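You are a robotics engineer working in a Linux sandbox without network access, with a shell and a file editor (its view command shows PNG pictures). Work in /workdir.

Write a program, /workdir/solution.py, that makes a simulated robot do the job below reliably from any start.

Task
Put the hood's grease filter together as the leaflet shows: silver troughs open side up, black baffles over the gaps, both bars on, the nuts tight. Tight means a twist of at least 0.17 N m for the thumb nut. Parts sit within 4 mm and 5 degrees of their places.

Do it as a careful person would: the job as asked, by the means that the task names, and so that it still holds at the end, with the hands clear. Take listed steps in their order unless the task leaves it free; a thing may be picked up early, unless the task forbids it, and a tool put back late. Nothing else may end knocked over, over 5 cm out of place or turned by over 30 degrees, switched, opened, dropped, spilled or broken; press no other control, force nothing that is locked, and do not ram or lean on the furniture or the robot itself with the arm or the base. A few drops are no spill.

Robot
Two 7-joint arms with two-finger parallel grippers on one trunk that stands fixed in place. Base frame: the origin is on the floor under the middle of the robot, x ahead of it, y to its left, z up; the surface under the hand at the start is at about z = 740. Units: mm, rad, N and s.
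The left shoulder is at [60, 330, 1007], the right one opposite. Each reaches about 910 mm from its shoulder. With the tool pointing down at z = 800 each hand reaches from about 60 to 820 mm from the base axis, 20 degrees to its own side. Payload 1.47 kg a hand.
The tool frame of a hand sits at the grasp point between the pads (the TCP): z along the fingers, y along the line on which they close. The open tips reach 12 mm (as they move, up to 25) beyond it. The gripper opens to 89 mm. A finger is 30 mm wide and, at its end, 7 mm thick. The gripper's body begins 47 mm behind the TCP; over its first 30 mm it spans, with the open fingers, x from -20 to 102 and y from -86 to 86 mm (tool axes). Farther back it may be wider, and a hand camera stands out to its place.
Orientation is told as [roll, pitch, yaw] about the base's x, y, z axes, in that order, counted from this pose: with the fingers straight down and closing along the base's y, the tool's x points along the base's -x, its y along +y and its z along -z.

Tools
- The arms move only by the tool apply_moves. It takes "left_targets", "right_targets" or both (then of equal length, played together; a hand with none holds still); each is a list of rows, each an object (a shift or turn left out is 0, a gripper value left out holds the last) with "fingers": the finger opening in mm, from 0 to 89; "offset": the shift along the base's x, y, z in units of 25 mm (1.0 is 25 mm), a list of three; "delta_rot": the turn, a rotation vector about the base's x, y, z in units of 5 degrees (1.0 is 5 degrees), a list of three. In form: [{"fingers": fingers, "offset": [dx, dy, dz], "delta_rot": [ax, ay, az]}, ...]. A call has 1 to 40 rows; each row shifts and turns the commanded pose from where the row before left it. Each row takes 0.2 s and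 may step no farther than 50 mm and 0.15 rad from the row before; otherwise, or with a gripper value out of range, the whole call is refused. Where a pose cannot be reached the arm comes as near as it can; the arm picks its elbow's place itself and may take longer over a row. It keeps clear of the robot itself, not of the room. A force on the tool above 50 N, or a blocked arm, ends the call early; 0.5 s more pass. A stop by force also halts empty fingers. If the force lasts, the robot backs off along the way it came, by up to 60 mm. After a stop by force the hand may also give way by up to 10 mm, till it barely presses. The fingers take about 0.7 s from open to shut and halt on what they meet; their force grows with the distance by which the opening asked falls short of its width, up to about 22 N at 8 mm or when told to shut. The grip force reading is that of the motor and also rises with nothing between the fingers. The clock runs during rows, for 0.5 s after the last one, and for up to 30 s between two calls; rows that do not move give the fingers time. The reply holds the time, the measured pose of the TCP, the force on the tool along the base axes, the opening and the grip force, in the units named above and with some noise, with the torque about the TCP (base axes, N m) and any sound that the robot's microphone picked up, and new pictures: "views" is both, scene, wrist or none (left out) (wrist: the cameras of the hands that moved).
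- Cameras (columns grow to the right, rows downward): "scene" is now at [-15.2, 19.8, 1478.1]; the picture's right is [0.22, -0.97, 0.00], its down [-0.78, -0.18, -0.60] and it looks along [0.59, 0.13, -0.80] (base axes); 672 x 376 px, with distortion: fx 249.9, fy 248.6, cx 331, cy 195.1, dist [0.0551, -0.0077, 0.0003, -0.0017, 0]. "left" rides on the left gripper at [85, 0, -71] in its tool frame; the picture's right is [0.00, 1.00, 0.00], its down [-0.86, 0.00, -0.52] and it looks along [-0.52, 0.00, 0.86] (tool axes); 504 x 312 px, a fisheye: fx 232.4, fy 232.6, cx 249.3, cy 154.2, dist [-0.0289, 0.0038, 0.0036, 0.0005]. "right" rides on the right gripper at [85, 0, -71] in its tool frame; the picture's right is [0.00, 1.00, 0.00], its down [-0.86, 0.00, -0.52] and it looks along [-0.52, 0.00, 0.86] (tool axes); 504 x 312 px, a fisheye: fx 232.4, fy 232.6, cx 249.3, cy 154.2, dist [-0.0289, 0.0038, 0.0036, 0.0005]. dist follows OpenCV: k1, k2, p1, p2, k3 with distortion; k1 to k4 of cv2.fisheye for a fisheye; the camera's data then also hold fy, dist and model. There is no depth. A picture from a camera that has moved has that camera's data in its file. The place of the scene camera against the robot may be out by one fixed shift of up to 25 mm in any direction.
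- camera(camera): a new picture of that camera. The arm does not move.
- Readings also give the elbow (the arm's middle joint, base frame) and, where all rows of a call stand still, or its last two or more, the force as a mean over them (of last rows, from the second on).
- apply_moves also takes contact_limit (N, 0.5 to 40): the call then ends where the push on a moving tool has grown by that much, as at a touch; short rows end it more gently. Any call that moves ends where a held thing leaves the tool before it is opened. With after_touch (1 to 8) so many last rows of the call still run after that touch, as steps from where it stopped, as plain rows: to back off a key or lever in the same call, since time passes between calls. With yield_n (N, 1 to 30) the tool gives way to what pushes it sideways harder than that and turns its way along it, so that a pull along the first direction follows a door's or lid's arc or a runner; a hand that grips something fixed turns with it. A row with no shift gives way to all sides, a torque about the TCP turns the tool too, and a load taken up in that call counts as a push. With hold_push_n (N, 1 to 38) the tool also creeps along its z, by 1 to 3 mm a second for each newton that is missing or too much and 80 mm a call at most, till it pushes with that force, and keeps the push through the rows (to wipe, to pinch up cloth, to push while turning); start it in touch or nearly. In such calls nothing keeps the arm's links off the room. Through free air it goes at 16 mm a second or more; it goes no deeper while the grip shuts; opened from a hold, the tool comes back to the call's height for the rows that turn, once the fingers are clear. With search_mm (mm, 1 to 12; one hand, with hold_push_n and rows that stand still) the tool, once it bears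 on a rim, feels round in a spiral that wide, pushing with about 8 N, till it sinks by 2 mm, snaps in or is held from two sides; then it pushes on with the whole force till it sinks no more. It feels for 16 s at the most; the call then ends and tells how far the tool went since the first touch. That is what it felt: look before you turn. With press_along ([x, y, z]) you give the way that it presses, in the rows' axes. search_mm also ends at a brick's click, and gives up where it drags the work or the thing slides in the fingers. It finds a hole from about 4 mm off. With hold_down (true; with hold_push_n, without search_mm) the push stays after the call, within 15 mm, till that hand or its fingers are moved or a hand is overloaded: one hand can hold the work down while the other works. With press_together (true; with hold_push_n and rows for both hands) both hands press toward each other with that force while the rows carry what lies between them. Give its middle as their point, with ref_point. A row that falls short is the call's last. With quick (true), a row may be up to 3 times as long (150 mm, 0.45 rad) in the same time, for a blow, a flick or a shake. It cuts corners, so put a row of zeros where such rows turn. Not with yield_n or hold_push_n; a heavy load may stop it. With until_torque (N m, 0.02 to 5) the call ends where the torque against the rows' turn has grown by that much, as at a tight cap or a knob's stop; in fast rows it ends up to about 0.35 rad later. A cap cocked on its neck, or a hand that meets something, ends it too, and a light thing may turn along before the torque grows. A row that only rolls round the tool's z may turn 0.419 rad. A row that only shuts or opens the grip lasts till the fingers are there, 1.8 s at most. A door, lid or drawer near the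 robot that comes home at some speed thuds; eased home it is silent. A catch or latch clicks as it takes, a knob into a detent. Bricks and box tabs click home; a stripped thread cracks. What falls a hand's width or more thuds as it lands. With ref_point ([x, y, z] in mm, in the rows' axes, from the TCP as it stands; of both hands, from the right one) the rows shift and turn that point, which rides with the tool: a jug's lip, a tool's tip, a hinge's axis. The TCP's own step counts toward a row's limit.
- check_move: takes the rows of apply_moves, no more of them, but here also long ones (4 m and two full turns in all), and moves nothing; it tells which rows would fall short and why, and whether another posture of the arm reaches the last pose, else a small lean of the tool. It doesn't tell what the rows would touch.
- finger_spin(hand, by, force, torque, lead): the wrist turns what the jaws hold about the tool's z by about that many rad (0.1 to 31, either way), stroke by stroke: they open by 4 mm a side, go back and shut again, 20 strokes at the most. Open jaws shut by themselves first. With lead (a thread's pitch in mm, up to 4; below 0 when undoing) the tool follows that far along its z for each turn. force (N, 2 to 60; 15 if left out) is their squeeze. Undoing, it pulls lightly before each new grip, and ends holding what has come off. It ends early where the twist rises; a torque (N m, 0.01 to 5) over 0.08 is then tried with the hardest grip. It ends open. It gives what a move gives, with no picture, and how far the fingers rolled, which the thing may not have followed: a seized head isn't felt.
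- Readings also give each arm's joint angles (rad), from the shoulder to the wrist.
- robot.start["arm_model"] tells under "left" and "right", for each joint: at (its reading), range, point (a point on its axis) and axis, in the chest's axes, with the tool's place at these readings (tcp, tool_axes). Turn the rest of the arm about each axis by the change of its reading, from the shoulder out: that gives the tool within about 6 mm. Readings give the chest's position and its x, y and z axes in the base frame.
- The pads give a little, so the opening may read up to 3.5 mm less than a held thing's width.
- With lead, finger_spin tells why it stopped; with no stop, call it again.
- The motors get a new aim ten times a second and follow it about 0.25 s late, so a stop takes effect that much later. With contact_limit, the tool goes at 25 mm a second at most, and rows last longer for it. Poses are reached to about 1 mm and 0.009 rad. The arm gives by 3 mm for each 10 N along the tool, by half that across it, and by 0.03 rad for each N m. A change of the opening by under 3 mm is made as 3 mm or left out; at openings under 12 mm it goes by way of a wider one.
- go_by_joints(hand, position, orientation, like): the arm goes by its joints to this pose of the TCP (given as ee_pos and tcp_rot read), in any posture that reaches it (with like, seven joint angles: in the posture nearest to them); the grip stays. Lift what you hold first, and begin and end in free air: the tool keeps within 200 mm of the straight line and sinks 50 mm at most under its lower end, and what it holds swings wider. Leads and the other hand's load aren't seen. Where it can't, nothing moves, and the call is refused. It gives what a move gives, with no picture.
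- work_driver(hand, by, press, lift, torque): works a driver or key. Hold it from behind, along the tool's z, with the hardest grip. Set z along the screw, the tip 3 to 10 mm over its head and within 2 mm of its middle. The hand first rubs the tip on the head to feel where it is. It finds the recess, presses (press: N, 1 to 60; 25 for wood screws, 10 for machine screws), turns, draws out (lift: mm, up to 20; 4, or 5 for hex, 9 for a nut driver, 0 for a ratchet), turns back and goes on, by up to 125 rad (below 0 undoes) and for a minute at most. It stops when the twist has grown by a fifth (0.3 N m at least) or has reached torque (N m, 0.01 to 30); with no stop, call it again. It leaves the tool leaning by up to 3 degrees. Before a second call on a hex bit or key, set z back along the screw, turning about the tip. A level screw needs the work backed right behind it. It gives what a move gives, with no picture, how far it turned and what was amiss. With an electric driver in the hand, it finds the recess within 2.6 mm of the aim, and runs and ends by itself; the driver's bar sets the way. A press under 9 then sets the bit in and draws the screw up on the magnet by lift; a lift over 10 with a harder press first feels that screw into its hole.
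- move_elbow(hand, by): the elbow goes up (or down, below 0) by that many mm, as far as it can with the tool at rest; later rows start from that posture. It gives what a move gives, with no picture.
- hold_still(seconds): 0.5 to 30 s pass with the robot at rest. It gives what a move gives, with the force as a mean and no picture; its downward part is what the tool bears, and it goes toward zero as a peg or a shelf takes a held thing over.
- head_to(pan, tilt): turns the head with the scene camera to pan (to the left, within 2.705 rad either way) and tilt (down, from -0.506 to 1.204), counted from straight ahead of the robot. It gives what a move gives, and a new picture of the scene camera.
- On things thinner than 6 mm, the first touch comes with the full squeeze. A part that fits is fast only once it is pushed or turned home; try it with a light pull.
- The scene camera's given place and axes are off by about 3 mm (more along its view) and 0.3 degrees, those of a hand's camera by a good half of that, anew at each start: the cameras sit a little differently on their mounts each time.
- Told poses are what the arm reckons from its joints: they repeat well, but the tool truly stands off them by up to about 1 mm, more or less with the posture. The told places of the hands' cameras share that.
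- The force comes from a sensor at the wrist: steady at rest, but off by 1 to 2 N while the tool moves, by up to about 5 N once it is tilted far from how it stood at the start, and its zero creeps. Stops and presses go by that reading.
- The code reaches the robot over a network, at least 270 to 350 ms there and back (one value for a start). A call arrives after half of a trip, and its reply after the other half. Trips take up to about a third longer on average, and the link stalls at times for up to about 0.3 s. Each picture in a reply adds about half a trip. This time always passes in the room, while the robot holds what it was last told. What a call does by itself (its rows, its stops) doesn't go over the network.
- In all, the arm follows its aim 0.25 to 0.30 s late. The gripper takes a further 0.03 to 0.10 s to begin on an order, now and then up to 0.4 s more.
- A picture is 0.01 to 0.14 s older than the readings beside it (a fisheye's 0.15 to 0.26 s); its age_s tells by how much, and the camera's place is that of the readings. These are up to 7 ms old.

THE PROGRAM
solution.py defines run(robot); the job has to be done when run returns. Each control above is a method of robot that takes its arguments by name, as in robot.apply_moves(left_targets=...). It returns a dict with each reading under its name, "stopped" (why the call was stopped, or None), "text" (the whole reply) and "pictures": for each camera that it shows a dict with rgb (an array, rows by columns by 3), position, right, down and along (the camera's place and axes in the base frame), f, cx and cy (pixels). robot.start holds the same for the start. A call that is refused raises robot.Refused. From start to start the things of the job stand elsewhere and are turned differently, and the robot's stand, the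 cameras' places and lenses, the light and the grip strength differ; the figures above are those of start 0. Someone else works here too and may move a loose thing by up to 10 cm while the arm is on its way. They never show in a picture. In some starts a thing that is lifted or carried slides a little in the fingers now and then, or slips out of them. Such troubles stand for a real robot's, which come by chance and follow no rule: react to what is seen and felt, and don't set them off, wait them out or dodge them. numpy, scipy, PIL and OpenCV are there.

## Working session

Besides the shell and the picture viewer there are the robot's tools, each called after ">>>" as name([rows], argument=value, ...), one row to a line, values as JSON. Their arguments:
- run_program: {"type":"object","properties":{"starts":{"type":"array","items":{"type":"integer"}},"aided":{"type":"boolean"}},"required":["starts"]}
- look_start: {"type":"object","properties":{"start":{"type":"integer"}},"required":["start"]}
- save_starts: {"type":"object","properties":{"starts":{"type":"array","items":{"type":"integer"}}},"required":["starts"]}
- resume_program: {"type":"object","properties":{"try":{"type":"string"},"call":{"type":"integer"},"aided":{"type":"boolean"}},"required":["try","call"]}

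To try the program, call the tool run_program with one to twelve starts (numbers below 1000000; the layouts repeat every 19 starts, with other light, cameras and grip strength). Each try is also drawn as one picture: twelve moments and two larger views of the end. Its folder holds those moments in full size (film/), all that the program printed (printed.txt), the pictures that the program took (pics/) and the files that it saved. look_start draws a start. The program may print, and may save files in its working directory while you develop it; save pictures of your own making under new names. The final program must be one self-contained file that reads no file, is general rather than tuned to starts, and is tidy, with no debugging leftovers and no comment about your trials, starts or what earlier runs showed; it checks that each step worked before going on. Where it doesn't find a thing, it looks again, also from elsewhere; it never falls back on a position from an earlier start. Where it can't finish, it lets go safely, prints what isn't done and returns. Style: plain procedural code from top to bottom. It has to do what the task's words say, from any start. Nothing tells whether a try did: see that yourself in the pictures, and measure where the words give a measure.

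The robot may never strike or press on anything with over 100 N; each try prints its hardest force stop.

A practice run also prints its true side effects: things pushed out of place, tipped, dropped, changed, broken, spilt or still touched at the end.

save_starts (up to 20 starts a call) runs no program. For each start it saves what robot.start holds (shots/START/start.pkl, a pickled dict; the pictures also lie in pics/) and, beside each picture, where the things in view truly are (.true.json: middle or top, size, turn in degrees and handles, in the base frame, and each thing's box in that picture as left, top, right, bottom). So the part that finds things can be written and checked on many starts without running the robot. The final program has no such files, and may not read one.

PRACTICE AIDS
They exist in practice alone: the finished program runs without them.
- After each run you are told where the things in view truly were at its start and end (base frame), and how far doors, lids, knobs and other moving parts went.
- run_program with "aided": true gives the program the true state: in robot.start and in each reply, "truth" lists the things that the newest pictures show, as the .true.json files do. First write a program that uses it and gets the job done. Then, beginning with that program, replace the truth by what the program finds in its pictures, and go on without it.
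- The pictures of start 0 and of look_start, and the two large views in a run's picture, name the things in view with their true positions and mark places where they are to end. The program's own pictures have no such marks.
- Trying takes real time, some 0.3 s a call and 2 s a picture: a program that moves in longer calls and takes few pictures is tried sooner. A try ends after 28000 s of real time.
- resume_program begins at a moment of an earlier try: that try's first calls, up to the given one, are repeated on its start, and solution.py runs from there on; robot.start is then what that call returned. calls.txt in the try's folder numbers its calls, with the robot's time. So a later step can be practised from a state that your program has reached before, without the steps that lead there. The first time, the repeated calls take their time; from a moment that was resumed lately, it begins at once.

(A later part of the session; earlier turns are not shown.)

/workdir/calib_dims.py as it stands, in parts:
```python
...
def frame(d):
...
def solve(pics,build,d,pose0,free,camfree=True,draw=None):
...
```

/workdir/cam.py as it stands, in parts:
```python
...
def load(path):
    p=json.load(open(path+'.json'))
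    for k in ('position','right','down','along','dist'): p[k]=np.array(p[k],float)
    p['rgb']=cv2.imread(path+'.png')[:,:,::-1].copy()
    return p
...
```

View /workdir/tmp/a.png

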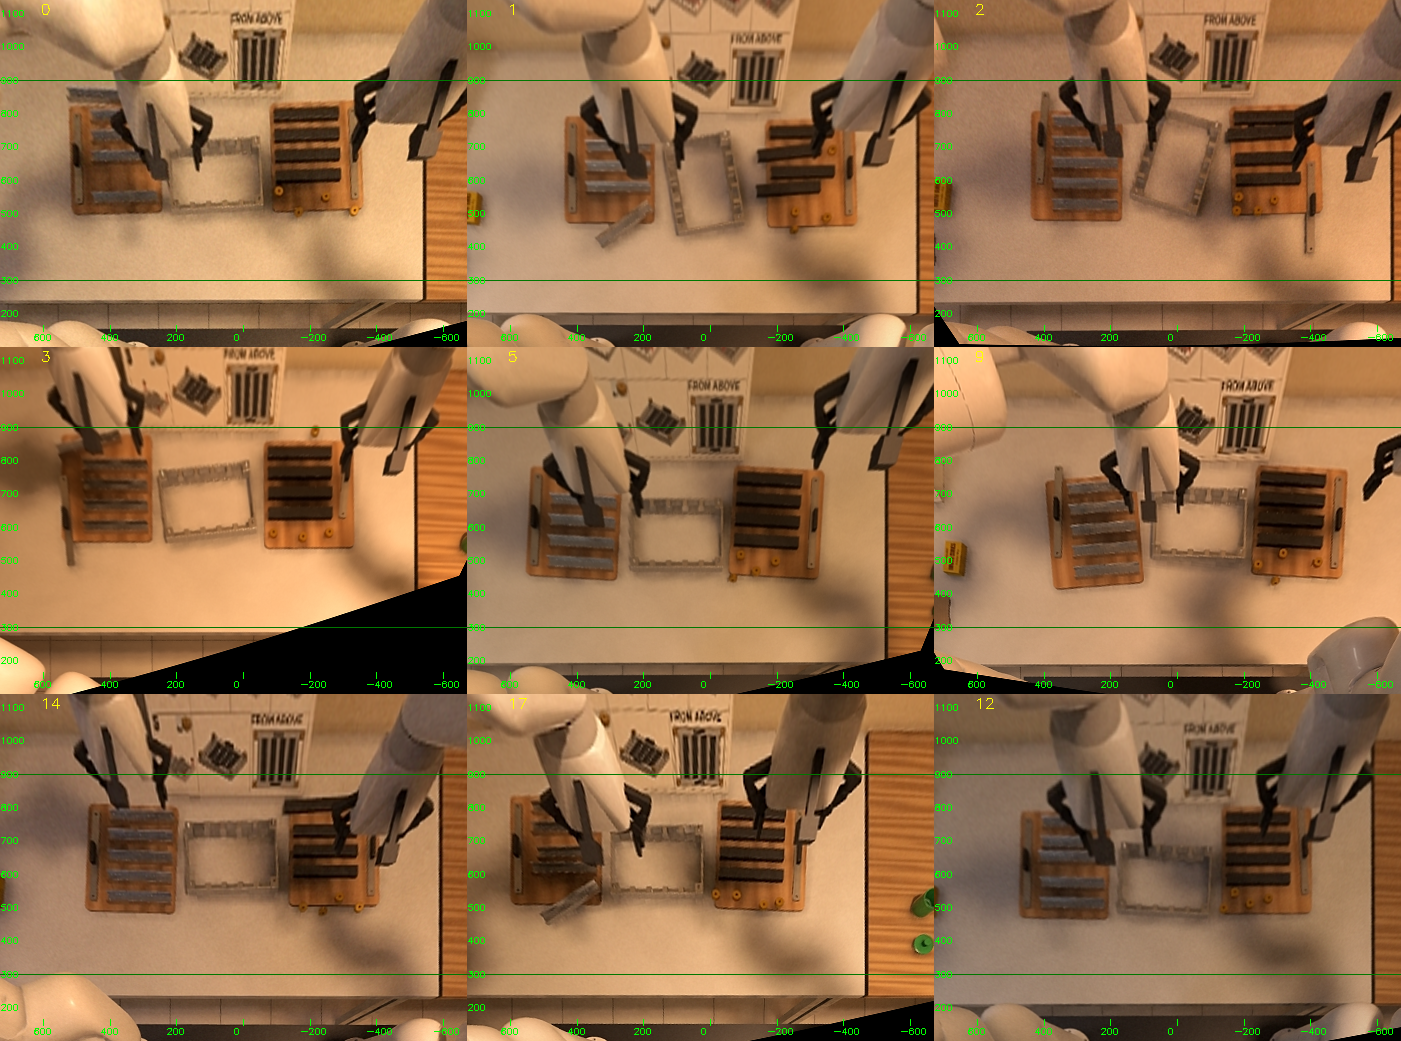

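```bash
mkdir -p /workdir/src; cd /workdir
cat > src/10_base.py <<'E'
"""Assemble the grease filter: five troughs, four baffles, two clamp bars, four thumb nuts.

Lengths are in mm and poses are 4x4 matrices in the base frame. A part's own frame has its
origin in the middle of its underside, x along its length and z up.
"""
from types import SimpleNamespace

import cv2
import numpy as np
from scipy.spatial.transform import Rotation

TABLE = 740.0
BOARD = 8.0
SIDE = {"left": 1, "right": -1}
OTHER = {"left": "right", "right": "left"}
UP = np.array([0.0, 0.0, 1.0])
FINGERS_DOWN = np.diag([-1.0, 1.0, -1.0, 1.0])
SIGNS = ((1, 1), (1, -1), (-1, 1), (-1, -1))


class GiveUp(Exception):
    """A step cannot be finished."""


# ---------------------------------------------------------------- poses

def shift(x=0.0, y=0.0, z=0.0):
    pose = np.eye(4)
    pose[:3, 3] = x, y, z
    return pose


def turn(x=0.0, y=0.0, z=0.0):
    """The turn by a rotation vector given in degrees."""
    pose = np.eye(4)
    pose[:3, :3] = Rotation.from_rotvec([x, y, z], degrees=True).as_matrix()
    return pose


def nudge(six):
    return shift(*six[:3]) @ turn(*six[3:])


def inverse(pose):
    return np.linalg.inv(pose)


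def carry(pose, points):
    return np.asarray(points, float) @ pose[:3, :3].T + pose[:3, 3]


def turn_of(pose):
    return Rotation.from_matrix(pose[:3, :3]).as_rotvec(degrees=True)


def yaw_of(pose):
    return np.degrees(np.arctan2(pose[1, 0], pose[0, 0]))


def tilt_of(pose):
    return np.degrees(np.arccos(np.clip(pose[2, 2], -1, 1)))


def unit(vectors):
    return vectors / (np.linalg.norm(vectors, axis=-1, keepdims=True) + 1e-12)


def apart(a, b):
    """The level distance between two poses."""
    return float(np.linalg.norm(a[:2, 3] - b[:2, 3]))


E
cat > src/20_models.py <<'E'
# ---------------------------------------------------------------- shapes of the parts

def line(start, end, spacing=5.0):
    """Points on a straight edge, each with its direction."""
    start, end = np.array(start, float), np.array(end, float)
    length = np.linalg.norm(end - start)
    count = max(2, round(length / spacing))
    along = 0.5 + ((np.arange(count) + 0.5) / count - 0.5) * (1 - 1 / length)
    return np.hstack([start + along[:, None] * (end - start), np.tile((end - start) / length, (count, 1))])


def ring(x, y, z, radius, count):
    angle = (np.arange(count) + 0.25) * 2 * np.pi / count
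    c, s, zero = np.cos(angle), np.sin(angle), np.zeros(count)
    return np.stack([x + radius * c, y + radius * s, z + zero, -s, c, zero], 1)


def shape(size, edges, boxes):
    """A part that is symmetric in x and y, from the edges and solid boxes of one quarter."""
    edges, boxes = np.vstack(edges), np.array(boxes, float)
    mirrored = [np.sort(boxes * (a, b, 1), axis=1) for a, b in SIGNS]
    for k, (a, b) in enumerate(SIGNS):
        for axis, sign in enumerate((a, b)):
            middle = boxes[:, 0, axis] == 0
            mirrored[k][middle, :, axis] = boxes[middle, 1, axis][:, None] * (-1, 1)
    return SimpleNamespace(size=np.array(size, float), boxes=np.unique(np.vstack(mirrored), axis=0),
                           edges=np.vstack([edges * (a, b, 1, a, b, 1) for a, b in SIGNS]))


def frame_shape():
    rim, block, ledge, tooth = 22.6, 23.6, 3.2, 21.4
    edges = [line((0, y, z), (112, y, z), 7) for y, z in ((100, rim), (96, rim), (96, ledge), (72, ledge), (100, 0))]
    edges += [line((x, 0, z), (x, 70, z), 7) for x, z in ((135, rim), (130.3, rim), (130.3, 0), (135, 0))]
    edges += [line((112, y, block), (135, y, block)) for y in (70, 100)]
    edges += [line((x, 70, z), (x, 97, z)) for x, z in ((112, block), (135, block), (112, ledge))]
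    edges += [line((x, y, ledge), (x, y, block), 7) for x, y in ((112, 70), (135, 100))]
    boxes = [((0, 96, 0), (135, 100, rim)), ((130.3, 0, 0), (135, 100, rim)),
             ((112, 70, 0), (135, 100, block)), ((0, 72, 0), (135, 100, ledge)), ((121, 82.5, 0), (126, 87.5, 38))]
    for x in (24, 72):
        for half, z in ((6.1, tooth), (8, ledge)):
            edges += [line((x + s * half, 77.1, z), (x + s * half, 95.5, z)) for s in (1, -1)]
            edges += [line((x - half, 77.1, z), (x + half, 77.1, z))]
        boxes += [((x - 6.1, 77.1, 0), (x + 6.1, 95.5, tooth)), ((x - 8, 77.1, 0), (x + 8, 95.5, 14))]
    return shape((270, 200, 24), edges, boxes)


def channel_shape(half, height, web):
    """A U of thin sheet whose web starts at the given height."""
    sheet = 1.0
    inner = half - sheet
    edges = [line((0, half, z), (95, half, z), 6) for z in (0, height)]
    edges += [line((95, half, 0), (95, half, height), 4), line((95, 0, web + sheet), (95, half, web + sheet), 2.5)]
    if web == 0:
        edges += [line((0, inner, sheet), (95, inner, sheet), 9)]
    return shape((190, 2 * half, height), edges,
                 [((0, inner, 0), (95, half, height)), ((0, 0, web), (95, half, web + sheet))])


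def bar_shape():
    edges = [line((0, 11.1, 5), (131, 11.1, 5), 6), line((134, 0, 5), (134, 9, 5), 2.5), ring(123.5, 0, 5, 3.15, 5),
             line((0, 11.1, 0), (131, 11.1, 0), 12), line((0, 5.4, 20.6), (28, 5.4, 20.6), 6),
             line((0, 5.8, 5), (28, 5.8, 5), 6), line((29.7, 0, 5), (29.7, 4.5, 5), 2),
             line((29.2, 0, 20.6), (29.2, 4.5, 20.6), 2), line((29.3, 5.3, 6), (29.3, 5.3, 19), 4)]
    return shape((268, 22, 22), edges, [((0, 0, 0), (134, 11.1, 5)), ((0, 0, 0), (29.2, 5.3, 20.6))])


SHAPES = {"frame": frame_shape(), "trough": channel_shape(15, 16, 0), "baffle": channel_shape(15.5, 14, 13),
          "bar": bar_shape(), "nut": shape((25, 25, 15), [ring(0, 0, 15, 12.5, 4)], [((0, 0, 0), (10.5, 10.5, 15))])}
COUNT = {"trough": 5, "baffle": 4, "bar": 2, "nut": 4}
PLACES = {"trough": [shift(x, 0, 3.2) @ turn(z=90) for x in (-96, -48, 0, 48, 96)],
          "baffle": [shift(x, 0, 8.5) @ turn(z=90) for x in (-72, -24, 24, 72)],
          "bar": [shift(0, y, 23.6) for y in (-85, 85)],
          "nut": [shift(123.5 * a, 85 * b, 28.6) for a, b in SIGNS]}


def blocked(points, eye, boxes):
    """Which points are hidden from the eye by one of the boxes."""
    way = eye - points
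    way = np.where(np.abs(way) < 1e-9, 1e-9, way)[:, None]
    a, b = (boxes[:, 0] + 0.05 - points[:, None]) / way, (boxes[:, 1] - 0.05 - points[:, None]) / way
    enter, leave = np.minimum(a, b).max(2), np.maximum(a, b).min(2)
    return ((enter < leave) & (leave > 0) & (enter < 1)).any(1)


def nut_edges(eye):
    """The outline of a nut and the mouth of its hole, as they show from the eye."""
    bearing = np.arctan2(eye[1], eye[0])
    edges = [ring(0, 0, 15 if eye[2] > 7 else 0, 2.9, 10)] if abs(eye[2] - 7) > 0.2 * np.linalg.norm(eye) else []
    for radius, low, high, count in ((12.4, 5, 15, 28), (6, 0, 5, 12)):
        for z, facing in ((low, eye[2] < low), (high, eye[2] > high)):
            rim = ring(0, 0, z, radius, count)
            edges.append(rim[facing | (rim[:, :2] @ eye[:2] > radius ** 2)])
        spread = np.arccos(min(1.0, radius / (np.hypot(*eye[:2]) + 1e-9)))
        for angle in (bearing + spread, bearing - spread) if spread > 0.8 else ():
            x, y = radius * np.cos(angle), radius * np.sin(angle)
            edges.append(line((x, y, low), (x, y, high), 2))
    edges = np.vstack(edges)
    steps = edges[:, None, :3] + unit(eye - edges[:, :3])[:, None] * np.arange(1, 30, 1.5)[:, None]
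    inside = (np.hypot(steps[..., 0], steps[..., 1]) < 12.1) & (np.abs(steps[..., 2] - 10) < 4.9)
    return edges[~inside.any(1)]


def edges_from(kind, eye):
    if kind == "nut":
        return nut_edges(eye)
    model = SHAPES[kind]
    return model.edges[~blocked(model.edges[:, :3], eye, model.boxes)]


def fingertip(opening):
    """How far the fingertips reach beyond the tool's grasp point."""
    return float(np.interp(opening, (0, 10, 20, 30, 38, 45, 60, 75, 89),
                           (24.4, 25, 25.4, 25.2, 24.6, 23.6, 21.1, 17.4, 12.4)))


def finger_hulls(opening):
    """Corner points, in the tool's frame, of the convex pieces of both fingers."""
    y, z = opening / 2, fingertip(opening)
    pieces = ((15, ((y, z), (y + 7.5, z), (y, z - 45), (y + 9, z - 45))),
              (15, ((y, z - 15), (y + 10, z - 15), (y, z - 50), (y + 15, z - 45))),
              (17, ((y + 2, z - 40), (y + 22, z - 36), (y + 46, z - 68), (y + 2, z - 68))))
    return [np.array([(x, side * v, w) for x in (-half, half) for v, w in outline])
            for side in (1, -1) for half, outline in pieces]


E
cat > src/30_pictures.py <<'E'
# ---------------------------------------------------------------- pictures of the hand cameras

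MOUNT = shift(85, 0, -71) @ turn(y=-31.1) @ turn(z=90)


def pixels(view, points):
    """Fisheye projection of points in the camera's frame."""
    x, y, z = np.moveaxis(points, -1, 0)
    radius = np.hypot(x, y) + 1e-9
    angle = np.arctan2(radius, z)
    k, a2 = view.dist, np.minimum(angle, 1.4) ** 2
    scale = angle * (1 + a2 * (k[0] + a2 * (k[1] + a2 * (k[2] + a2 * k[3])))) / radius
    return np.stack([x * scale, y * scale], -1) * view.focal + view.centre


def project(view, points):
    return pixels(view, carry(inverse(view.camera), points))


def sample(image, places, mode=cv2.INTER_LINEAR):
    places = places.astype(np.float32)
    return cv2.remap(image, places[..., 0], places[..., 1], mode, borderMode=cv2.BORDER_REPLICATE)


def in_sight(view, places):
    return sample(view.open, places[None], cv2.INTER_NEAREST)[0] > 0


def make_view(picture, opening, mount_error):
    """A picture with its camera's pose, its tool's pose and the mask of what the gripper leaves open."""
    told = np.eye(4)
    told[:3] = np.stack([picture[key] for key in ("right", "down", "along", "position")], 1)
    told[:3, :3] = Rotation.from_matrix(told[:3, :3]).as_matrix()
    rgb = np.asarray(picture["rgb"])
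    view = SimpleNamespace(told=told, camera=told @ mount_error, tool=told @ inverse(MOUNT), dist=picture["dist"],
                           focal=np.array([picture["f"], picture["fy"]]), centre=np.array([picture["cx"], picture["cy"]]),
                           log=cv2.GaussianBlur(np.log(rgb.astype(np.float32) + 20), (0, 0), 0.6), rgb=rgb)
    height, width = rgb.shape[:2]
    rows, columns = np.mgrid[:height, :width]
    shut = (np.hypot(columns - width / 2, rows - height / 2) > width / 2 - 4) | (rows > height - 20)
    shut = shut.astype(np.uint8)
    shut[[0, -1]] = shut[:, [0, -1]] = 1
    for hull in finger_hulls(opening):
        outline = pixels(view, carry(inverse(MOUNT @ mount_error), hull))
        cv2.fillConvexPoly(shut, cv2.convexHull(np.round(outline).astype(np.int32)), 1)
    view.open = 1 - cv2.dilate(shut, np.ones((7, 7), np.uint8))
    return view


E
cat > dev.py <<'E'
import glob,json,pickle,os,sys
for _f in sorted(glob.glob('/workdir/src/*.py')): exec(compile(open(_f).read(),_f,'exec'))
def loadpic(path):
    p=json.load(open(path+'.json')); p['rgb']=cv2.imread(path+'.png')[:,:,::-1].copy(); return p
def save(name,ims,cols=2):
    H=max(i.shape[0] for i in ims); W=max(i.shape[1] for i in ims); rows=(len(ims)+cols-1)//cols
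    M=np.zeros((rows*H,cols*W,3),np.uint8)
    for k,i in enumerate(ims): M[k//cols*H:k//cols*H+i.shape[0],k%cols*W:k%cols*W+i.shape[1]]=i
    cv2.imwrite('/workdir/tmp/'+name,M[:,:,::-1])
def draw(view,parts,s=2,mask=False,label=''):
    im=cv2.resize(view.rgb,None,fx=s,fy=s,interpolation=cv2.INTER_CUBIC)
    if mask:
        for c in cv2.findContours(cv2.resize(view.open,None,fx=s,fy=s),cv2.RETR_LIST,cv2.CHAIN_APPROX_NONE)[0]: cv2.drawContours(im,[c],0,(0,255,255),1)
    col={'frame':(0,255,0),'trough':(0,200,255),'baffle':(255,0,255),'bar':(255,255,0),'nut':(255,0,0)}
    for k,pose in parts:
        e=edges_from(k,(inverse(pose)@view.camera)[:3,3]); uv=project(view,carry(pose,e[:,:3]))
        for u in uv[in_sight(view,uv)]:
            x,y=int((u[0]+.5)*s),int((u[1]+.5)*s); im[y:y+1+(s>=2),x:x+1+(s>=2)]=col.get(k,(255,255,255))
    cv2.putText(im,label,(3,14),0,0.45,(0,255,0),1)
    return im
E
python3 - <<'E'
exec(open('/workdir/dev.py').read())
err=nudge([0.35,-1.09,1.8,-.05,.05,.13])
ims=[]
for n,w in ((5,88.7),(17,44.8),(29,30),(41,10)):
    v=make_view(loadpic('runs/005_start1/pics/%03d_right'%n),w,err); print(v.tool.round(3)[:3])
    v.rgb=cv2.convertScaleAbs(v.rgb,alpha=2.0)
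    ims.append(draw(v,[],2,True)[330:,130:870])
save('a.png',ims)
print({k:(len(m.edges),len(m.boxes)) for k,m in SHAPES.items()})
E
```

```text
[[-1.00000e+00 -0.00000e+00  0.00000e+00  3.61128e+02]
 [-0.00000e+00  1.00000e+00 -1.00000e-03 -1.19938e+02]
 [-0.00000e+00 -1.00000e-03 -1.00000e+00  7.72034e+02]]
[[-1.00000e+00 -1.00000e-03  3.00000e-03  3.60178e+02]
 [-1.00000e-03  1.00000e+00 -3.00000e-03 -1.20426e+02]
 [-3.00000e-03 -3.00000e-03 -1.00000e+00  7.72514e+02]]
[[-1.00000e+00  2.00000e-03  3.00000e-03  3.59838e+02]
 [ 2.00000e-03  1.00000e+00 -2.00000e-03 -1.20629e+02]
 [-3.00000e-03 -2.00000e-03 -1.00000e+00  7.71687e+02]]
[[  -1.      -0.       0.     359.928]
 [  -0.       1.      -0.    -119.83 ]
 [  -0.      -0.      -1.     772.534]]
{'frame': (772, 30), 'trough': (212, 3), 'baffle': (168, 3), 'bar': (236, 2), 'nut': (16, 1)}
```

View /workdir/tmp/a.png

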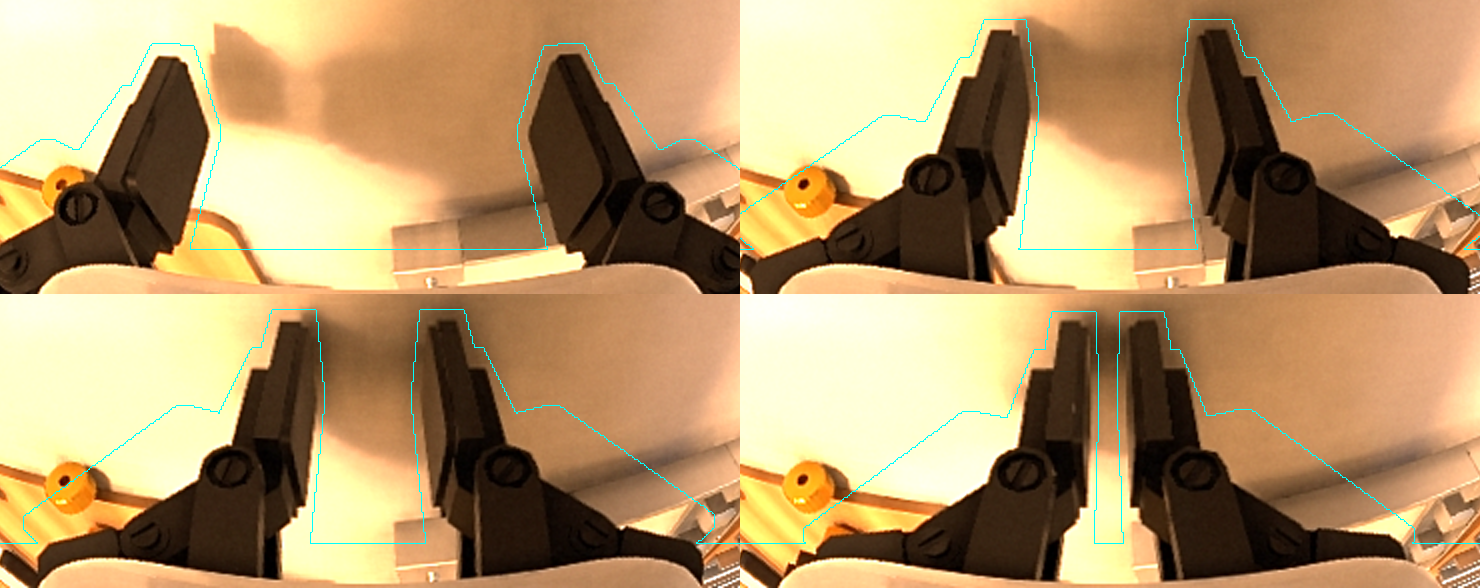

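```bash
cd /workdir; python3 - <<'E'
s=open('src/20_models.py').read()
a=s.index("    pieces = ((15,"); b=s.index("    return [np.array([(x, side")
s=s[:a]+'''    pieces = ((15, ((y, z), (y + 7, z), (y, z - 15), (y + 7, z - 15))),
              (15, ((y, z - 15), (y + 12.5, z - 15), (y, z - 52), (y + 14, z - 52))),
              (12, ((y + 2, z - 48), (y + 17, z - 44), (y + 41, z - 72), (y + 2, z - 72))))
'''+s[b:]
open('src/20_models.py','w').write(s)
E
cat > src/40_fit.py <<'E'
# ---------------------------------------------------------------- fitting a shape to the edges in pictures

def visible_edges(view, kind, pose, others):
    """The part's edge points that this view shows, and where in the picture."""
    edges = edges_from(kind, (inverse(pose) @ view.camera)[:3, 3])
    points = carry(pose, edges[:, :3])
    places = project(view, points)
    keep = in_sight(view, places)
    for other in others:
        if keep.any() and apart(other.pose, pose) < 300:
            local = inverse(other.pose)
            keep[keep] = ~blocked(carry(local, points[keep]), (local @ view.camera)[:3, 3], SHAPES[other.kind].boxes)
    return edges[keep], places[keep]


def edge_profiles(view, kind, pose, others, reach):
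    """Across each visible edge point: the picture's edges nearby, and how the point moves with the pose."""
    edges, places = visible_edges(view, kind, pose, others)
    if len(edges) < 4:
        return None
    points = edges[:, :3]
    to_camera = inverse(view.camera) @ pose
    slopes = np.stack([pixels(view, carry(to_camera, points + step)) - places for step in 0.1 * np.eye(3)], -1) / 0.1
    along = unit(np.einsum("nij,nj->ni", slopes, edges[:, 3:]))
    across = along[:, ::-1] * (1, -1)
    pull = np.einsum("ni,nij->nj", across, slopes)
    steps = np.arange(-reach - 1, reach + 1.1, 0.5)
    strip = sum(sample(view.log, places[:, None] + steps[:, None] * across[:, None] + k * along[:, None],
                       cv2.INTER_CUBIC) for k in (-1.5, 0, 1.5)) / 3
    contrast = np.sqrt(((strip[:, 2:] - strip[:, :-2]) ** 2).mean(2))
    before, middle, after = contrast[:, :-2], contrast[:, 1:-1], contrast[:, 2:]
    peak = (middle > before) & (middle >= after)
    offset = steps[2:-2] + peak * 0.25 * (before - after) / np.minimum(before - 2 * middle + after, -1e-9)
    return SimpleNamespace(offset=offset, strength=peak * middle ** 2 / (middle ** 2 + 0.03 ** 2),
                           motion=np.hstack([pull, np.radians(np.cross(points, pull))]))


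def all_profiles(views, kind, pose, others, reach):
    found = [p for p in (edge_profiles(view, kind, pose, others, reach) for view in views) if p]
    return SimpleNamespace(**{key: np.vstack([vars(p)[key] for p in found]) for key in vars(found[0])}) if found else None


def attraction(profiles, moved, blur):
    """For each edge point: how far off the picture's edge lies, its weight, and how well they agree."""
    miss = profiles.offset - moved[:, None]
    match = profiles.strength * np.exp(-miss ** 2 / (2 * blur ** 2))
    total = match.sum(1)
    return (match * miss).sum(1) / (total + 1e-9), total / (total + 0.15), match.max(1)


def best_jump(profiles, freedom, reach):
    """The change of pose, among many tried, that lays the most edge points on edges."""
    blur = np.exp(-np.arange(-8, 9) ** 2 / (2 * 2.6 ** 2)).astype(np.float32)
    table = cv2.filter2D(profiles.strength.astype(np.float32), -1, blur[None], borderType=cv2.BORDER_CONSTANT)
    table = np.pad(np.minimum(table, 1), ((0, 0), (1, 1)), constant_values=0.15)
    random = np.random.default_rng(0)
    rows = np.arange(0, len(table), 1 + len(table) // 500)
    best = np.zeros((1, 6))
    for spread in (1.0, 0.5, 0.25, 0.12):
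        tries = np.vstack([best, np.repeat(best, 800 // len(best), 0) + random.normal(size=(800, 6)) * freedom * spread])
        columns = np.clip(np.round(2 * (tries @ profiles.motion[rows].T + reach) + 1), 0, table.shape[1] - 1)
        merit = table[rows, columns.astype(int)].mean(1) - 0.003 * ((tries / freedom) ** 2).sum(1)
        best = tries[np.argsort(-merit)[:8]]
    return best[0]


def fit(kind, pose, views, freedom, others=(), reach=10):
    """The pose near the given one that matches the pictures best, with the share of edges that agree.

    freedom gives the expected error along and about the part's own axes (mm, degrees)."""
    freedom = np.maximum(np.array(freedom, float), 1e-4)
    profiles = all_profiles(views, kind, pose, others, reach)
    if profiles is None:
        return pose, 0.0
    change = best_jump(profiles, freedom, reach)
    for blurs in ((1.6, 1.6, 1.2, 1.2), (1.0, 1.0, 0.8, 0.8)):
        profiles = all_profiles(views, kind, pose @ nudge(change), others, 4)
        if profiles is None:
            return pose, 0.0
        step = np.zeros(6)
        for blur in blurs:
            miss, weight, _ = attraction(profiles, profiles.motion @ step, blur)
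            weighted = profiles.motion.T * weight
            step += np.linalg.solve(weighted @ profiles.motion + np.diag(freedom ** -2),
                                    weighted @ miss - (change + step) / freedom ** 2)
        change = change + step
    return pose @ nudge(change), float(attraction(profiles, profiles.motion @ step, 1.0)[2].mean())


def calibrate(views, frame):
    """How the camera sits on its mount, from views of the frame with the wrist turned differently."""
    freedom = np.array([5, 5, 0.5, 0.1, 0.1, 2] + [1.7] * 3 + [0.17] * 3)
    change = np.zeros(12)
    for blur in (3, 2.5, 2, 1.5, 1.2, 1, 1, 0.8):
        pose = frame @ nudge(change[:6])
        matrix, pull = np.diag(freedom ** -2), -change / freedom ** 2
        for view in views:
            view.camera = view.told @ nudge(change[6:])
            profiles = edge_profiles(view, "frame", pose, (), 7)
            if profiles is None:
                continue
            local = inverse(pose) @ view.camera
            as_frame = [local @ nudge(-0.01 * step) @ inverse(local) for step in np.eye(6)]
            as_frame = np.array([np.r_[m[:3, 3], turn_of(m)] / 0.01 for m in as_frame])
            motion = np.hstack([profiles.motion, profiles.motion @ as_frame.T])
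            miss, weight, _ = attraction(profiles, np.zeros(len(motion)), blur)
            matrix += 0.2 * (motion.T * weight) @ motion
            pull += 0.2 * (motion.T * weight) @ miss
        change += np.linalg.solve(matrix, pull)
    return nudge(change[6:]), frame @ nudge(change[:6])


E
cat > src/60_arm.py <<'E'
# ---------------------------------------------------------------- moving the arms

def tool_pose(job, hand):
    pose = shift(*job.reading[hand + "_ee_pos"])
    pose[:3, :3] = Rotation.from_euler("xyz", job.reading[hand + "_tcp_rot"]).as_matrix()
    return pose @ FINGERS_DOWN


def opening(job, hand):
    return job.reading[hand + "_gripper_width"]


def upright(x, y, z, yaw):
    """The tool's pose with its fingers straight down."""
    return shift(x, y, z) @ turn(z=yaw) @ FINGERS_DOWN


def lean_and_yaw(hand, tool):
    """A tool's orientation as a lean after a yaw, the yaw counted within the range of the wrist."""
    axis = np.cross(UP, -tool[:3, 2])
    lean = unit(axis) * np.degrees(np.arctan2(np.linalg.norm(axis), -tool[2, 2]))
    yaw = yaw_of(turn(*-lean) @ tool @ FINGERS_DOWN)
    return lean, SIDE[hand] * ((SIDE[hand] * yaw + 25) % 360 - 25)


def stretch(hand, tool):
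    """The distance from the shoulder to the wrist that this pose needs; the arm gives 649 mm."""
    to_shoulder = np.array([60, 330 * SIDE[hand], 1007]) - carry(tool, (0, 0, -247))
    along = to_shoulder @ tool[:3, 2]
    return float(np.hypot(along, np.linalg.norm(to_shoulder - along * tool[:3, 2]) - 76))


def row(start, end):
    return {"offset": ((end[:3, 3] - start[:3, 3]) / 25).tolist(), "delta_rot": (turn_of(end @ inverse(start)) / 5).tolist()}


def rows_through(hand, poses, step):
    """Rows that lead the tool through the poses in straight lines."""
    rows = []
    for start, end in zip(poses, poses[1:]):
        (lean0, yaw0), (lean1, yaw1) = lean_and_yaw(hand, start), lean_and_yaw(hand, end)
        way = end[:3, 3] - start[:3, 3]
        count = int(max(np.linalg.norm(way) / step, (abs(yaw1 - yaw0) + np.linalg.norm(lean1 - lean0)) / 7.5)) + 1
        between = [shift(*start[:3, 3] + s * way) @ turn(*lean0 + s * (lean1 - lean0))
                   @ turn(z=yaw0 + s * (yaw1 - yaw0)) @ FINGERS_DOWN for s in np.linspace(0, 1, count + 1)]
        rows += [row(a, b) for a, b in zip(between, between[1:])]
    return rows


def play(job, hand, rows, **options):
    """Run the rows; tell whether they ran to their end."""
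    for first in range(0, len(rows), 40):
        job.reading = job.robot.apply_moves(**{hand + "_targets": rows[first:first + 40]}, **options)
        if job.reading["stopped"]:
            return False
    return True


def move(job, hand, *poses, fingers=None, step=30.0, **options):
    rows = rows_through(hand, [tool_pose(job, hand), *poses], step)
    if fingers is not None:
        rows[0]["fingers"] = float(fingers)
    return play(job, hand, rows, **options)


def set_fingers(job, hand, width):
    play(job, hand, [{"fingers": float(width)}, {}])


def look(job, hand):
    picture = job.robot.camera(camera=hand)["pictures"][hand]
    return make_view(picture, opening(job, hand), job.mount_error[hand])


def park(job, hand):
    """Bring the arm to its side of the table, in a posture from which the wrist can turn both ways."""
    job.reading = job.robot.go_by_joints(hand=hand, position=[400, 400 * SIDE[hand], 1000],
                                         orientation=[0, 0, SIDE[hand] * np.pi / 2], like=[-0.2, -0.3, 0, 2.2, 0, 1.1, -1.8])


E
cat > build.sh <<'E'
#!/bin/bash
cd /workdir; cat src/*.py "$@" > solution.py; python3 -m py_compile solution.py
E
chmod +x build.sh
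cat > aid.py <<'E'
import pickle
KIND={'filter frame':'frame','silver trough':'trough','black baffle':'baffle','clamp bar':'bar','thumb nut':'nut'}
def truth_parts(T):
    out=[]
    for t in T:
        if t['name'] not in KIND: continue
        k=KIND[t['name']]; c=t['centre']
        out.append(SimpleNamespace(kind=k,tilt=t['tilt'],pose=shift(c[0],c[1],c[2]-t['size'][2]/2)@turn(z=t['yaw']+(90 if k in('trough','baffle') else 0))))
    return out
def newjob(robot):
    return SimpleNamespace(robot=robot,reading=robot.start,mount_error={'left':np.eye(4),'right':np.eye(4)})
def show(p): return '(%.1f %.1f %.1f | %.2f %.2f %.2f)'%(*p[:3,3],*Rotation.from_matrix(p[:3,:3]).as_euler('xyz',degrees=True))
def info(job,h):
    r=job.reading; return '%s F%s T%s w%.1f %s'%(r[h+'_ee_pos'],r[h+'_wrist_force'],r[h+'_ft_torque'],r[h+'_gripper_width'],' | '.join(l for l in r['text'].split('\n') if not l.startswith(('left','right','time','chest','head'))))
E
cat > exp6.py <<'E'
def aligned(hand,pose,x,z):
    for flip in (0,180):
        g=pose@turn(z=flip)@shift(x,0,z)@FINGERS_DOWN
        if 45<=SIDE[hand]*lean_and_yaw(hand,g)[1]<225: return g
def run(robot):
    job=newjob(robot); parts=truth_parts(robot.start['truth'])
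    frame=[p for p in parts if p.kind=='frame'][0]
    park(job,'left'); park(job,'right'); print(job.reading['left_joint angles'],job.reading['right_joint angles'])
    for h in ('right','left'):
        V=[]
        for yaw in (60,150,240):
            move(job,h,upright(frame.pose[0,3],frame.pose[1,3],850,SIDE[h]*yaw)); V.append(look(job,h))
        job.mount_error[h],frame.pose=calibrate(V,frame.pose); print(h,show(job.mount_error[h]),show(frame.pose))
        park(job,h)
    done=[frame]
    for kind,hands in (('trough',['left']*5),('baffle',['right']*4),('bar',['left','right'])):
        places=list(PLACES[kind])
        for h in hands:
            part=max([p for p in parts if p.kind==kind and p not in done],key=lambda p:p.pose[1,3]*SIDE[h]-0.1*p.pose[0,3]) if 0 else max([p for p in parts if p.kind==kind and not any(p is d for d in done)],key=lambda p:p.pose[1,3]*SIDE[h]-p.pose[0,3])
            k=int(np.argmax([(frame.pose@q)[1,3]*SIDE[h] for q in places])); place=places.pop(k)
            off,hz,wide={'trough':(-15,27.5,42),'baffle':(-15,27.5,42),'bar':(0,32.5,30)}[kind]
            g=aligned(h,part.pose,off,hz)
            move(job,h,shift(z=90)@g,fingers=89); V=[look(job,h)]
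            move(job,h,shift(0,0,40)@g@shift(20,30,0)); V.append(look(job,h))
            part.pose,sc=fit(kind,part.pose,V,(2,2,1,.3,.3,1)); 
            g=aligned(h,part.pose,off,hz)
            move(job,h,shift(z=25)@g,fingers=wide); move(job,h,g,step=8,contact_limit=4); set_fingers(job,h,0)
            print(kind,show(part.pose),'%.2f'%sc,'grip',info(job,h))
            hold=inverse(tool_pose(job,h))@part.pose
            move(job,h,shift(z=50)@g,step=20)
            target=aligned(h,frame.pose@place,0,0)@FINGERS_DOWN
            hold=hold if hold[0,0]<0 else hold@turn(z=180)
            lift={'trough':24,'baffle':19,'bar':18}[kind]
            t=shift(z=lift)@target@inverse(hold)
            move(job,h,shift(z=25)@t,t)
            for it in range(3):
                v=look(job,h)
                held,sc=fit(kind,v.tool@hold,[v],(3,.7,1.5,.5,1,.5)); hold=inverse(v.tool)@held
                frame.pose,sf=fit('frame',frame.pose,[v],(1,1,.3,.05,.05,.4),done[1:]+[SimpleNamespace(kind=kind,pose=held)])
                target=aligned(h,frame.pose@place,0,0)@FINGERS_DOWN
                e=inverse(shift(z=lift)@target)@held
                print('   hold',show(hold@turn(y=180)),'%.2f'%sc,'err',show(e),'frame',show(frame.pose),'%.2f'%sf)
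                if abs(e[0,3])<.4 and abs(e[1,3])+1.7*abs(yaw_of(e))<.7: break
                play(job,h,[row(v.tool,shift(z=lift)@target@inverse(hold))])
            z0=tool_pose(job,h)[2,3]
            play(job,h,[{'offset':[0,0,-3/25]}]*(lift//3+2),contact_limit=3)
            print('   down %.1f of %d'%(z0-tool_pose(job,h)[2,3],lift),info(job,h)[:75])
            set_fingers(job,h,wide-4)
            move(job,h,shift(z=45)@tool_pose(job,h),step=15); v=look(job,h)
            part.pose,sc=fit(kind,target,[v],(1,1,1,.5,.5,.5),done); print('   seat',show(inverse(target)@part.pose),'%.2f'%sc)
            done.append(part)
            if kind=='bar': park(job,h)
        park(job,h)
    pickle.dump((job.mount_error,done),open('state.pkl','wb'))
E
./build.sh aid.py exp6.py
```

```text
(no output)
```

>>> run_program(starts=[6], aided=true)

```text
start 6: the program ran to its end; ended at 329 s after 213 calls; force stops 0; side effects: none; picture: runs/009_start6/film.png
truly, at the start (base frame, mm): filter frame middle [591.0, 38.0, 759.0], turned -91.0 degrees; silver trough middle [488.0, 308.0, 756.0], turned 3.0 degrees; silver trough middle [548.0, 311.0, 756.0], turned 3.0 degrees; silver trough middle [608.0, 314.0, 756.0], turned 3.0 degrees; silver trough middle [667.0, 317.0, 756.0], turned 3.0 degrees; silver trough middle [727.0, 320.0, 756.0], turned 3.0 degrees; black baffle middle [551.0, -235.0, 755.0], turned 5.0 degrees; black baffle middle [611.0, -230.0, 755.0], turned 5.0 degrees; black baffle middle [671.0, -225.0, 755.0], turned 5.0 degrees; black baffle middle [731.0, -221.0, 755.0], turned 5.0 degrees; clamp bar middle [606.0, 452.0, 759.0], turned 3.0 degrees; clamp bar middle [627.0, -367.0, 759.0], turned 5.0 degrees; thumb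 nut middle [460.0, -143.0, 755.0], turned -66.0 degrees; thumb nut middle [460.0, -199.0, 755.0], turned -37.0 degrees; thumb nut middle [445.0, -270.0, 752.0], turned 92.0 degrees; thumb nut middle [456.0, -323.0, 751.0], turned 84.0 degrees
truly, at the end (base frame, mm): filter frame middle [592.0, 38.0, 759.0], turned -90.0 degrees; silver trough middle [593.0, 135.0, 752.0], turned 90.0 degrees; silver trough middle [592.0, 86.0, 752.0], turned 90.0 degrees; silver trough middle [591.0, 38.0, 752.0], turned 90.0 degrees; silver trough middle [592.0, -10.0, 752.0], turned 90.0 degrees; silver trough middle [592.0, -58.0, 752.0], turned 90.0 degrees; black baffle middle [592.0, -34.0, 757.0], turned -91.0 degrees; black baffle middle [592.0, 14.0, 757.0], turned -91.0 degrees; black baffle middle [589.0, 61.0, 764.0], turned -90.0 degrees; black baffle middle [593.0, 111.0, 757.0], turned -90.0 degrees; clamp bar middle [507.0, 37.0, 787.0], turned -91.0 degrees; clamp bar middle [677.0, 38.0, 776.0], turned 89.0 degrees; thumb nut middle [460.0, -143.0, 755.0], turned -66.0 degrees; thumb nut middle [460.0, -199.0, 755.0], turned -37.0 degrees; thumb nut middle [445.0, -270.0, 752.0], turned 92.0 degrees; thumb nut middle [456.0, -323.0, 751.0], turned 84.0 degrees
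.19) frame (591.4 37.1 740.8 | 0.02 -0.16 -90.53) 0.79
   hold (-12.6 -0.2 29.2 | 0.19 0.72 0.12) 0.89 err (-1.0 -0.3 0.7 | -0.12 0.44 0.24) frame (591.3 36.9 740.6 | 0.01 -0.15 -90.53) 0.79
   hold (-11.4 -0.2 29.3 | 0.19 0.72 0.09) 0.92 err (-1.0 -0.4 -0.3 | -0.07 -0.03 -0.20) frame (591.2 36.8 739.9 | -0.01 -0.14 -90.57) 0.80
   down 8.2 of 19 [602.3, 60.4, 788.1] F[0.2, -0.3, 0.0] T[0.03, 0.08, 0.01] w30.9 stopped in
   seat (-0.8 -0.0 0.9 | 0.06 -0.10 0.29) 0.79
baffle (730.4 -222.1 746.5 | -0.12 0.48 94.45) 0.79 grip [729.3, -206.8, 774.1] F[0.4, -0.2, 0.4] T[0.04, 0.04, 0.0] w30.9 
   hold (-14.0 -0.2 29.0 | 0.15 1.15 0.29) 0.83 err (-1.1 0.8 -1.3 | 0.01 0.72 0.47) frame (591.7 36.9 740.3 | -0.00 -0.14 -90.58) 0.81
   hold (-14.1 -0.2 29.3 | 0.18 1.38 0.32) 0.88 err (-0.5 0.8 -0.5 | 0.01 0.47 -0.06) frame (591.3 37.2 740.2 | 0.00 -0.14 -90.57) 0.82
   hold (-14.3 -0.2 28.8 | 0.19 0.81 0.31) 0.85 err (-0.2 -0.3 1.0 | 0.03 -0.60 -0.06) frame (591.0 37.0 740.2 | -0.01 -0.13 -90.55) 0.83
   down 20.3 of 19 [606.9, 110.4, 776.6] F[-0.5, 0.0, 0.4] T[-0.01, -0.05, 0.0] w30.9 stopped 
   seat (-0.2 -1.2 0.2 | 0.10 -0.78 0.08) 0.91
bar (605.9 452.9 748.3 | 0.09 -0.59 2.64) 0.85 grip [606.0, 453.4, 781.0] F[-0.4, 0.0, 0.0] T[0.01, -0.08, -0.01] w12.0 
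   hold (-1.5 -0.3 34.0 | 0.37 -0.16 0.02) 0.78 err (1.5 -1.0 -0.2 | -0.08 -0.02 -0.31) frame (592.0 37.7 739.8 | -0.03 -0.12 -90.25) 0.85
   hold (-1.1 -0.3 33.2 | 0.31 0.30 0.28) 0.77 err (-1.5 0.1 1.4 | -0.07 0.44 -0.53) frame (592.1 38.2 739.4 | -0.04 -0.12 -90.28) 0.88
   hold (-0.3 -0.4 32.3 | 0.24 1.41 0.58) 0.73 err (-0.4 -0.1 1.2 | 0.05 1.08 -0.29) frame (592.1 38.4 739.3 | -0.05 -0.11 -90.31) 0.87
   down 1.9 of 18 [506.6, 37.0, 811.9] F[-0.2, -0.2, -0.7] T[0.04, -0.03, -0.01] w12.0 stoppe
   seat (-0.4 -0.3 2.5 | 0.11 -0.14 -0.41) 0.58
bar (626.3 -367.8 748.9 | 0.31 -0.41 4.33) 0.86 grip [626.1, -368.5, 780.9] F[0.2, 0.2, 0.3] T[-0.04, 0.03, 0.01] w12.0 
   hold (-1.5 -0.1 33.5 | 0.24 -0.09 0.11) 0.84 err (-0.0 2.0 -1.7 | -0.04 0.02 -0.17) frame (591.5 37.4 739.5 | -0.06 -0.13 -90.39) 0.86
   hold (-1.8 -0.1 33.7 | 0.27 -0.11 0.11) 0.84 err (0.4 1.2 -1.0 | -0.06 -0.04 0.08) frame (589.9 36.9 739.6 | -0.06 -0.14 -90.18) 0.87
   hold (-1.8 -0.2 33.9 | 0.32 -0.21 0.13) 0.83 err (-0.8 -1.4 0.0 | -0.13 -0.14 0.53) frame (591.2 36.3 739.9 | -0.06 -0.15 -90.66) 0.87
   down 15.8 of 18 [675.9, 37.5, 798.7] F[0.2, 0.1, 0.4] T[0.0, 0.05, 0.0] w12.0 stopped in ro
   seat (-0.5 -0.0 0.9 | -0.68 -0.27 -0.05) 0.83
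```

```bash
cd /workdir; head -38 runs/009_start6/printed.txt | cut -c1-150; ls runs/009_start6/pics/*.png | tail -12 | tr '\n' ' '
```

```text
[-0.152, -0.442, -0.045, 2.37, -0.017, 1.21, -1.759] [-0.157, -0.436, -0.042, 2.367, -0.016, 1.213, -1.759]
right (-0.2 2.4 -0.2 | -0.15 0.03 0.03) (590.7 37.4 739.9 | -0.03 -0.07 -90.58)
left (1.9 -0.5 -0.8 | -0.05 0.05 -0.00) (591.8 39.1 739.8 | 0.00 -0.11 -90.54)
trough (488.0 309.2 747.8 | 0.16 -0.27 92.77) 0.74 grip [488.7, 293.5, 774.9] F[-0.4, 0.2, 1.0] T[0.15, 0.03, 0.05] w30.0 
   hold (-14.7 -0.1 27.8 | 0.02 -0.42 -0.57) 0.73 err (-2.5 -0.8 -0.3 | -0.13 -0.04 0.04) frame (591.6 39.2 740.3 | 0.01 -0.16 -90.46) 0.83
   hold (-14.9 -1.1 29.3 | 0.85 -1.10 -0.24) 0.74 err (0.3 -0.7 -0.9 | -1.01 -0.73 -0.35) frame (591.9 39.1 740.3 | -0.00 -0.19 -90.43) 0.86
   hold (-14.9 -1.3 29.5 | 1.50 -1.22 -0.13) 0.78 err (-0.2 -0.7 0.0 | -0.53 -0.27 0.08) frame (591.7 38.9 740.4 | 0.02 -0.23 -90.46) 0.87
   down 21.9 of 24 [606.2, 133.6, 773.9] F[0.0, 0.9, 0.4] T[0.0, 0.07, -0.02] w30.0 stopped in
   seat (-0.3 1.3 1.2 | 0.40 -0.19 0.17) 0.85
trough (547.9 312.2 747.8 | 0.21 -0.21 92.71) 0.72 grip [548.8, 296.9, 774.9] F[0.0, -0.1, 0.2] T[0.03, -0.01, 0.0] w30.0 
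   hold (-14.0 -0.4 27.0 | 0.26 0.36 -0.00) 0.74 err (-1.7 -1.7 0.4 | -0.38 0.31 -0.33) frame (591.6 38.6 740.4 | 0.01 -0.25 -90.38) 0.87
   hold (-14.1 -0.6 27.3 | 0.48 0.30 0.21) 0.78 err (0.1 -0.5 0.5 | -0.06 -0.21 -0.03) frame (591.4 38.6 740.0 | 0.02 -0.25 -90.42) 0.88
   down 23.0 of 24 [605.8, 85.9, 771.1] F[-0.5, 0.2, 0.3] T[-0.01, -0.09, 0.01] w30.0 stopped 
   seat (-0.2 -0.1 1.2 | 0.31 -0.56 0.11) 0.81
trough (608.4 314.8 747.3 | 0.10 -0.17 92.73) 0.72 grip [609.1, 298.9, 774.0] F[-0.4, -0.1, 0.6] T[-0.1, -0.06, -0.01] w30.0 
   hold (-15.1 0.3 28.5 | -0.88 -0.75 -0.12) 0.74 err (-1.6 -0.5 -1.2 | 0.90 -0.91 0.05) frame (591.3 38.6 740.0 | 0.05 -0.25 -90.38) 0.84
   hold (-15.1 0.4 28.5 | -1.71 -0.78 -0.04) 0.74 err (-0.0 0.1 0.3 | 0.99 -0.24 0.07) frame (591.4 38.4 739.9 | 0.06 -0.24 -90.43) 0.88
   down 23.7 of 24 [605.3, 37.5, 771.8] F[-0.2, -0.1, 0.6] T[0.01, 0.09, 0.0] w30.0 stopped in
   seat (-0.1 -0.1 1.5 | 0.49 -0.35 -0.00) 0.82
trough (668.1 317.8 747.5 | 0.16 -0.13 92.98) 0.72 grip [669.5, 302.9, 775.7] F[-0.2, 0.0, 0.6] T[-0.06, -0.04, 0.0] w30.0 
   hold (-14.0 0.0 28.1 | 0.22 0.26 -0.52) 0.76 err (-1.5 -1.4 1.2 | -0.21 0.26 0.60) frame (591.4 38.5 740.0 | 0.06 -0.23 -90.35) 0.86
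   hold (-14.0 0.1 28.1 | 0.13 0.24 -0.59) 0.72 err (-0.1 -0.1 0.2 | -0.06 -0.27 0.19) frame (591.4 38.3 739.7 | 0.06 -0.22 -90.38) 0.85
   down 22.5 of 24 [605.7, -10.7, 771.8] F[-0.6, 0.1, 0.3] T[0.03, -0.11, 0.01] w30.0 stopped 
   seat (-0.8 0.2 0.9 | 0.25 -0.61 -0.16) 0.82
trough (728.0 320.4 747.4 | 0.12 -0.21 92.62) 0.70 grip [729.9, 304.4, 775.3] F[0.0, -0.4, 2.6] T[-0.09, -0.08, 0.04] w30.0 
   hold (-14.4 0.4 29.6 | -0.69 -1.57 0.02) 0.75 err (-2.0 -1.1 0.0 | 0.57 -1.26 -0.33) frame (591.6 38.7 739.6 | 0.04 -0.21 -90.39) 0.84
   hold (-14.4 0.1 29.8 | -1.13 -1.73 0.31) 0.76 err (-0.0 -0.0 0.2 | 0.47 -0.22 -0.27) frame (591.6 38.8 739.7 | 0.01 -0.20 -90.35) 0.82
   down 23.2 of 24 [604.5, -58.3, 773.1] F[-0.3, 0.1, -0.6] T[0.0, -0.06, -0.01] w30.0 stopped
   seat (-0.5 0.5 1.0 | 0.62 -0.58 -0.01) 0.83
baffle (550.8 -236.8 746.9 | 0.06 0.08 94.45) 0.80 grip [549.0, -221.7, 774.3] F[0.2, -0.1, 0.3] T[0.02, 0.02, 0.0] w30.9 
   hold (-14.5 -0.1 29.3 | -0.31 0.50 0.10) 0.91 err (-2.1 -1.6 -2.3 | 0.53 0.39 0.20) frame (591.2 37.1 740.1 | -0.01 -0.17 -90.57) 0.86
   hold (-14.6 -0.0 29.4 | -0.32 0.64 0.09) 0.91 err (-0.2 0.2 -0.1 | 0.08 0.06 -0.26) frame (591.2 36.9 739.9 | -0.04 -0.15 -90.60) 0.85
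   down 20.1 of 19 [605.2, -34.7, 776.5] F[0.1, 0.0, 0.1] T[0.0, -0.03, 0.01] w30.9 stopped in
   seat (-0.8 -0.2 -0.2 | -0.01 -0.66 -0.25) 0.94
baffle (610.4 -231.4 747.1 | 0.10 0.02 94.41) 0.78 grip [609.0, -216.2, 774.8] F[0.2, 0.1, 0.2] T[-0.03, 0.01, 0.02] w31.3 
   hold (-13.4 -0.1 29.7 | 0.17 0.64 0.00) 0.89 err (-1.3 0.2 -3.3 | 0.03 0.21 0.11) frame (591.1 36.6 740.8 | 0.00 -0.17 -90.47) 0.83
   hold (-12.0 -0.0 30.2 | 0.12 1.01 -0.02) 0.76 err (-1.1 -0.1 -0.3 | 0.14 0.03 -0.34) frame (591.2 37.1 740.3 | 0.02 -0.16 -90.51) 0.84
   hold (-15.0 -0.1 30.3 | 0.11 1.04 0.00) 0.89 err (2.8 -0.2 0.4 | 0.15 0.07 0.15) frame (591.0 37.0 740.2 | 0.03 -0.15 -90.51) 0.85
runs/009_start6/pics/207_left.png runs/009_start6/pics/209_left.png runs/009_start6/pics/215_left.png runs/009_start6/pics/217_left.png runs/009_start6/pics/220_left.png runs/009_start6/pics/224_left.png runs/009_start6/pics/227_right.png runs/009_start6/pics/229_right.png runs/009_start6/pics/236_right.png runs/009_start6/pics/238_right.png runs/009_start6/pics/240_right.png runs/009_start6/pics/246_right.png 
```

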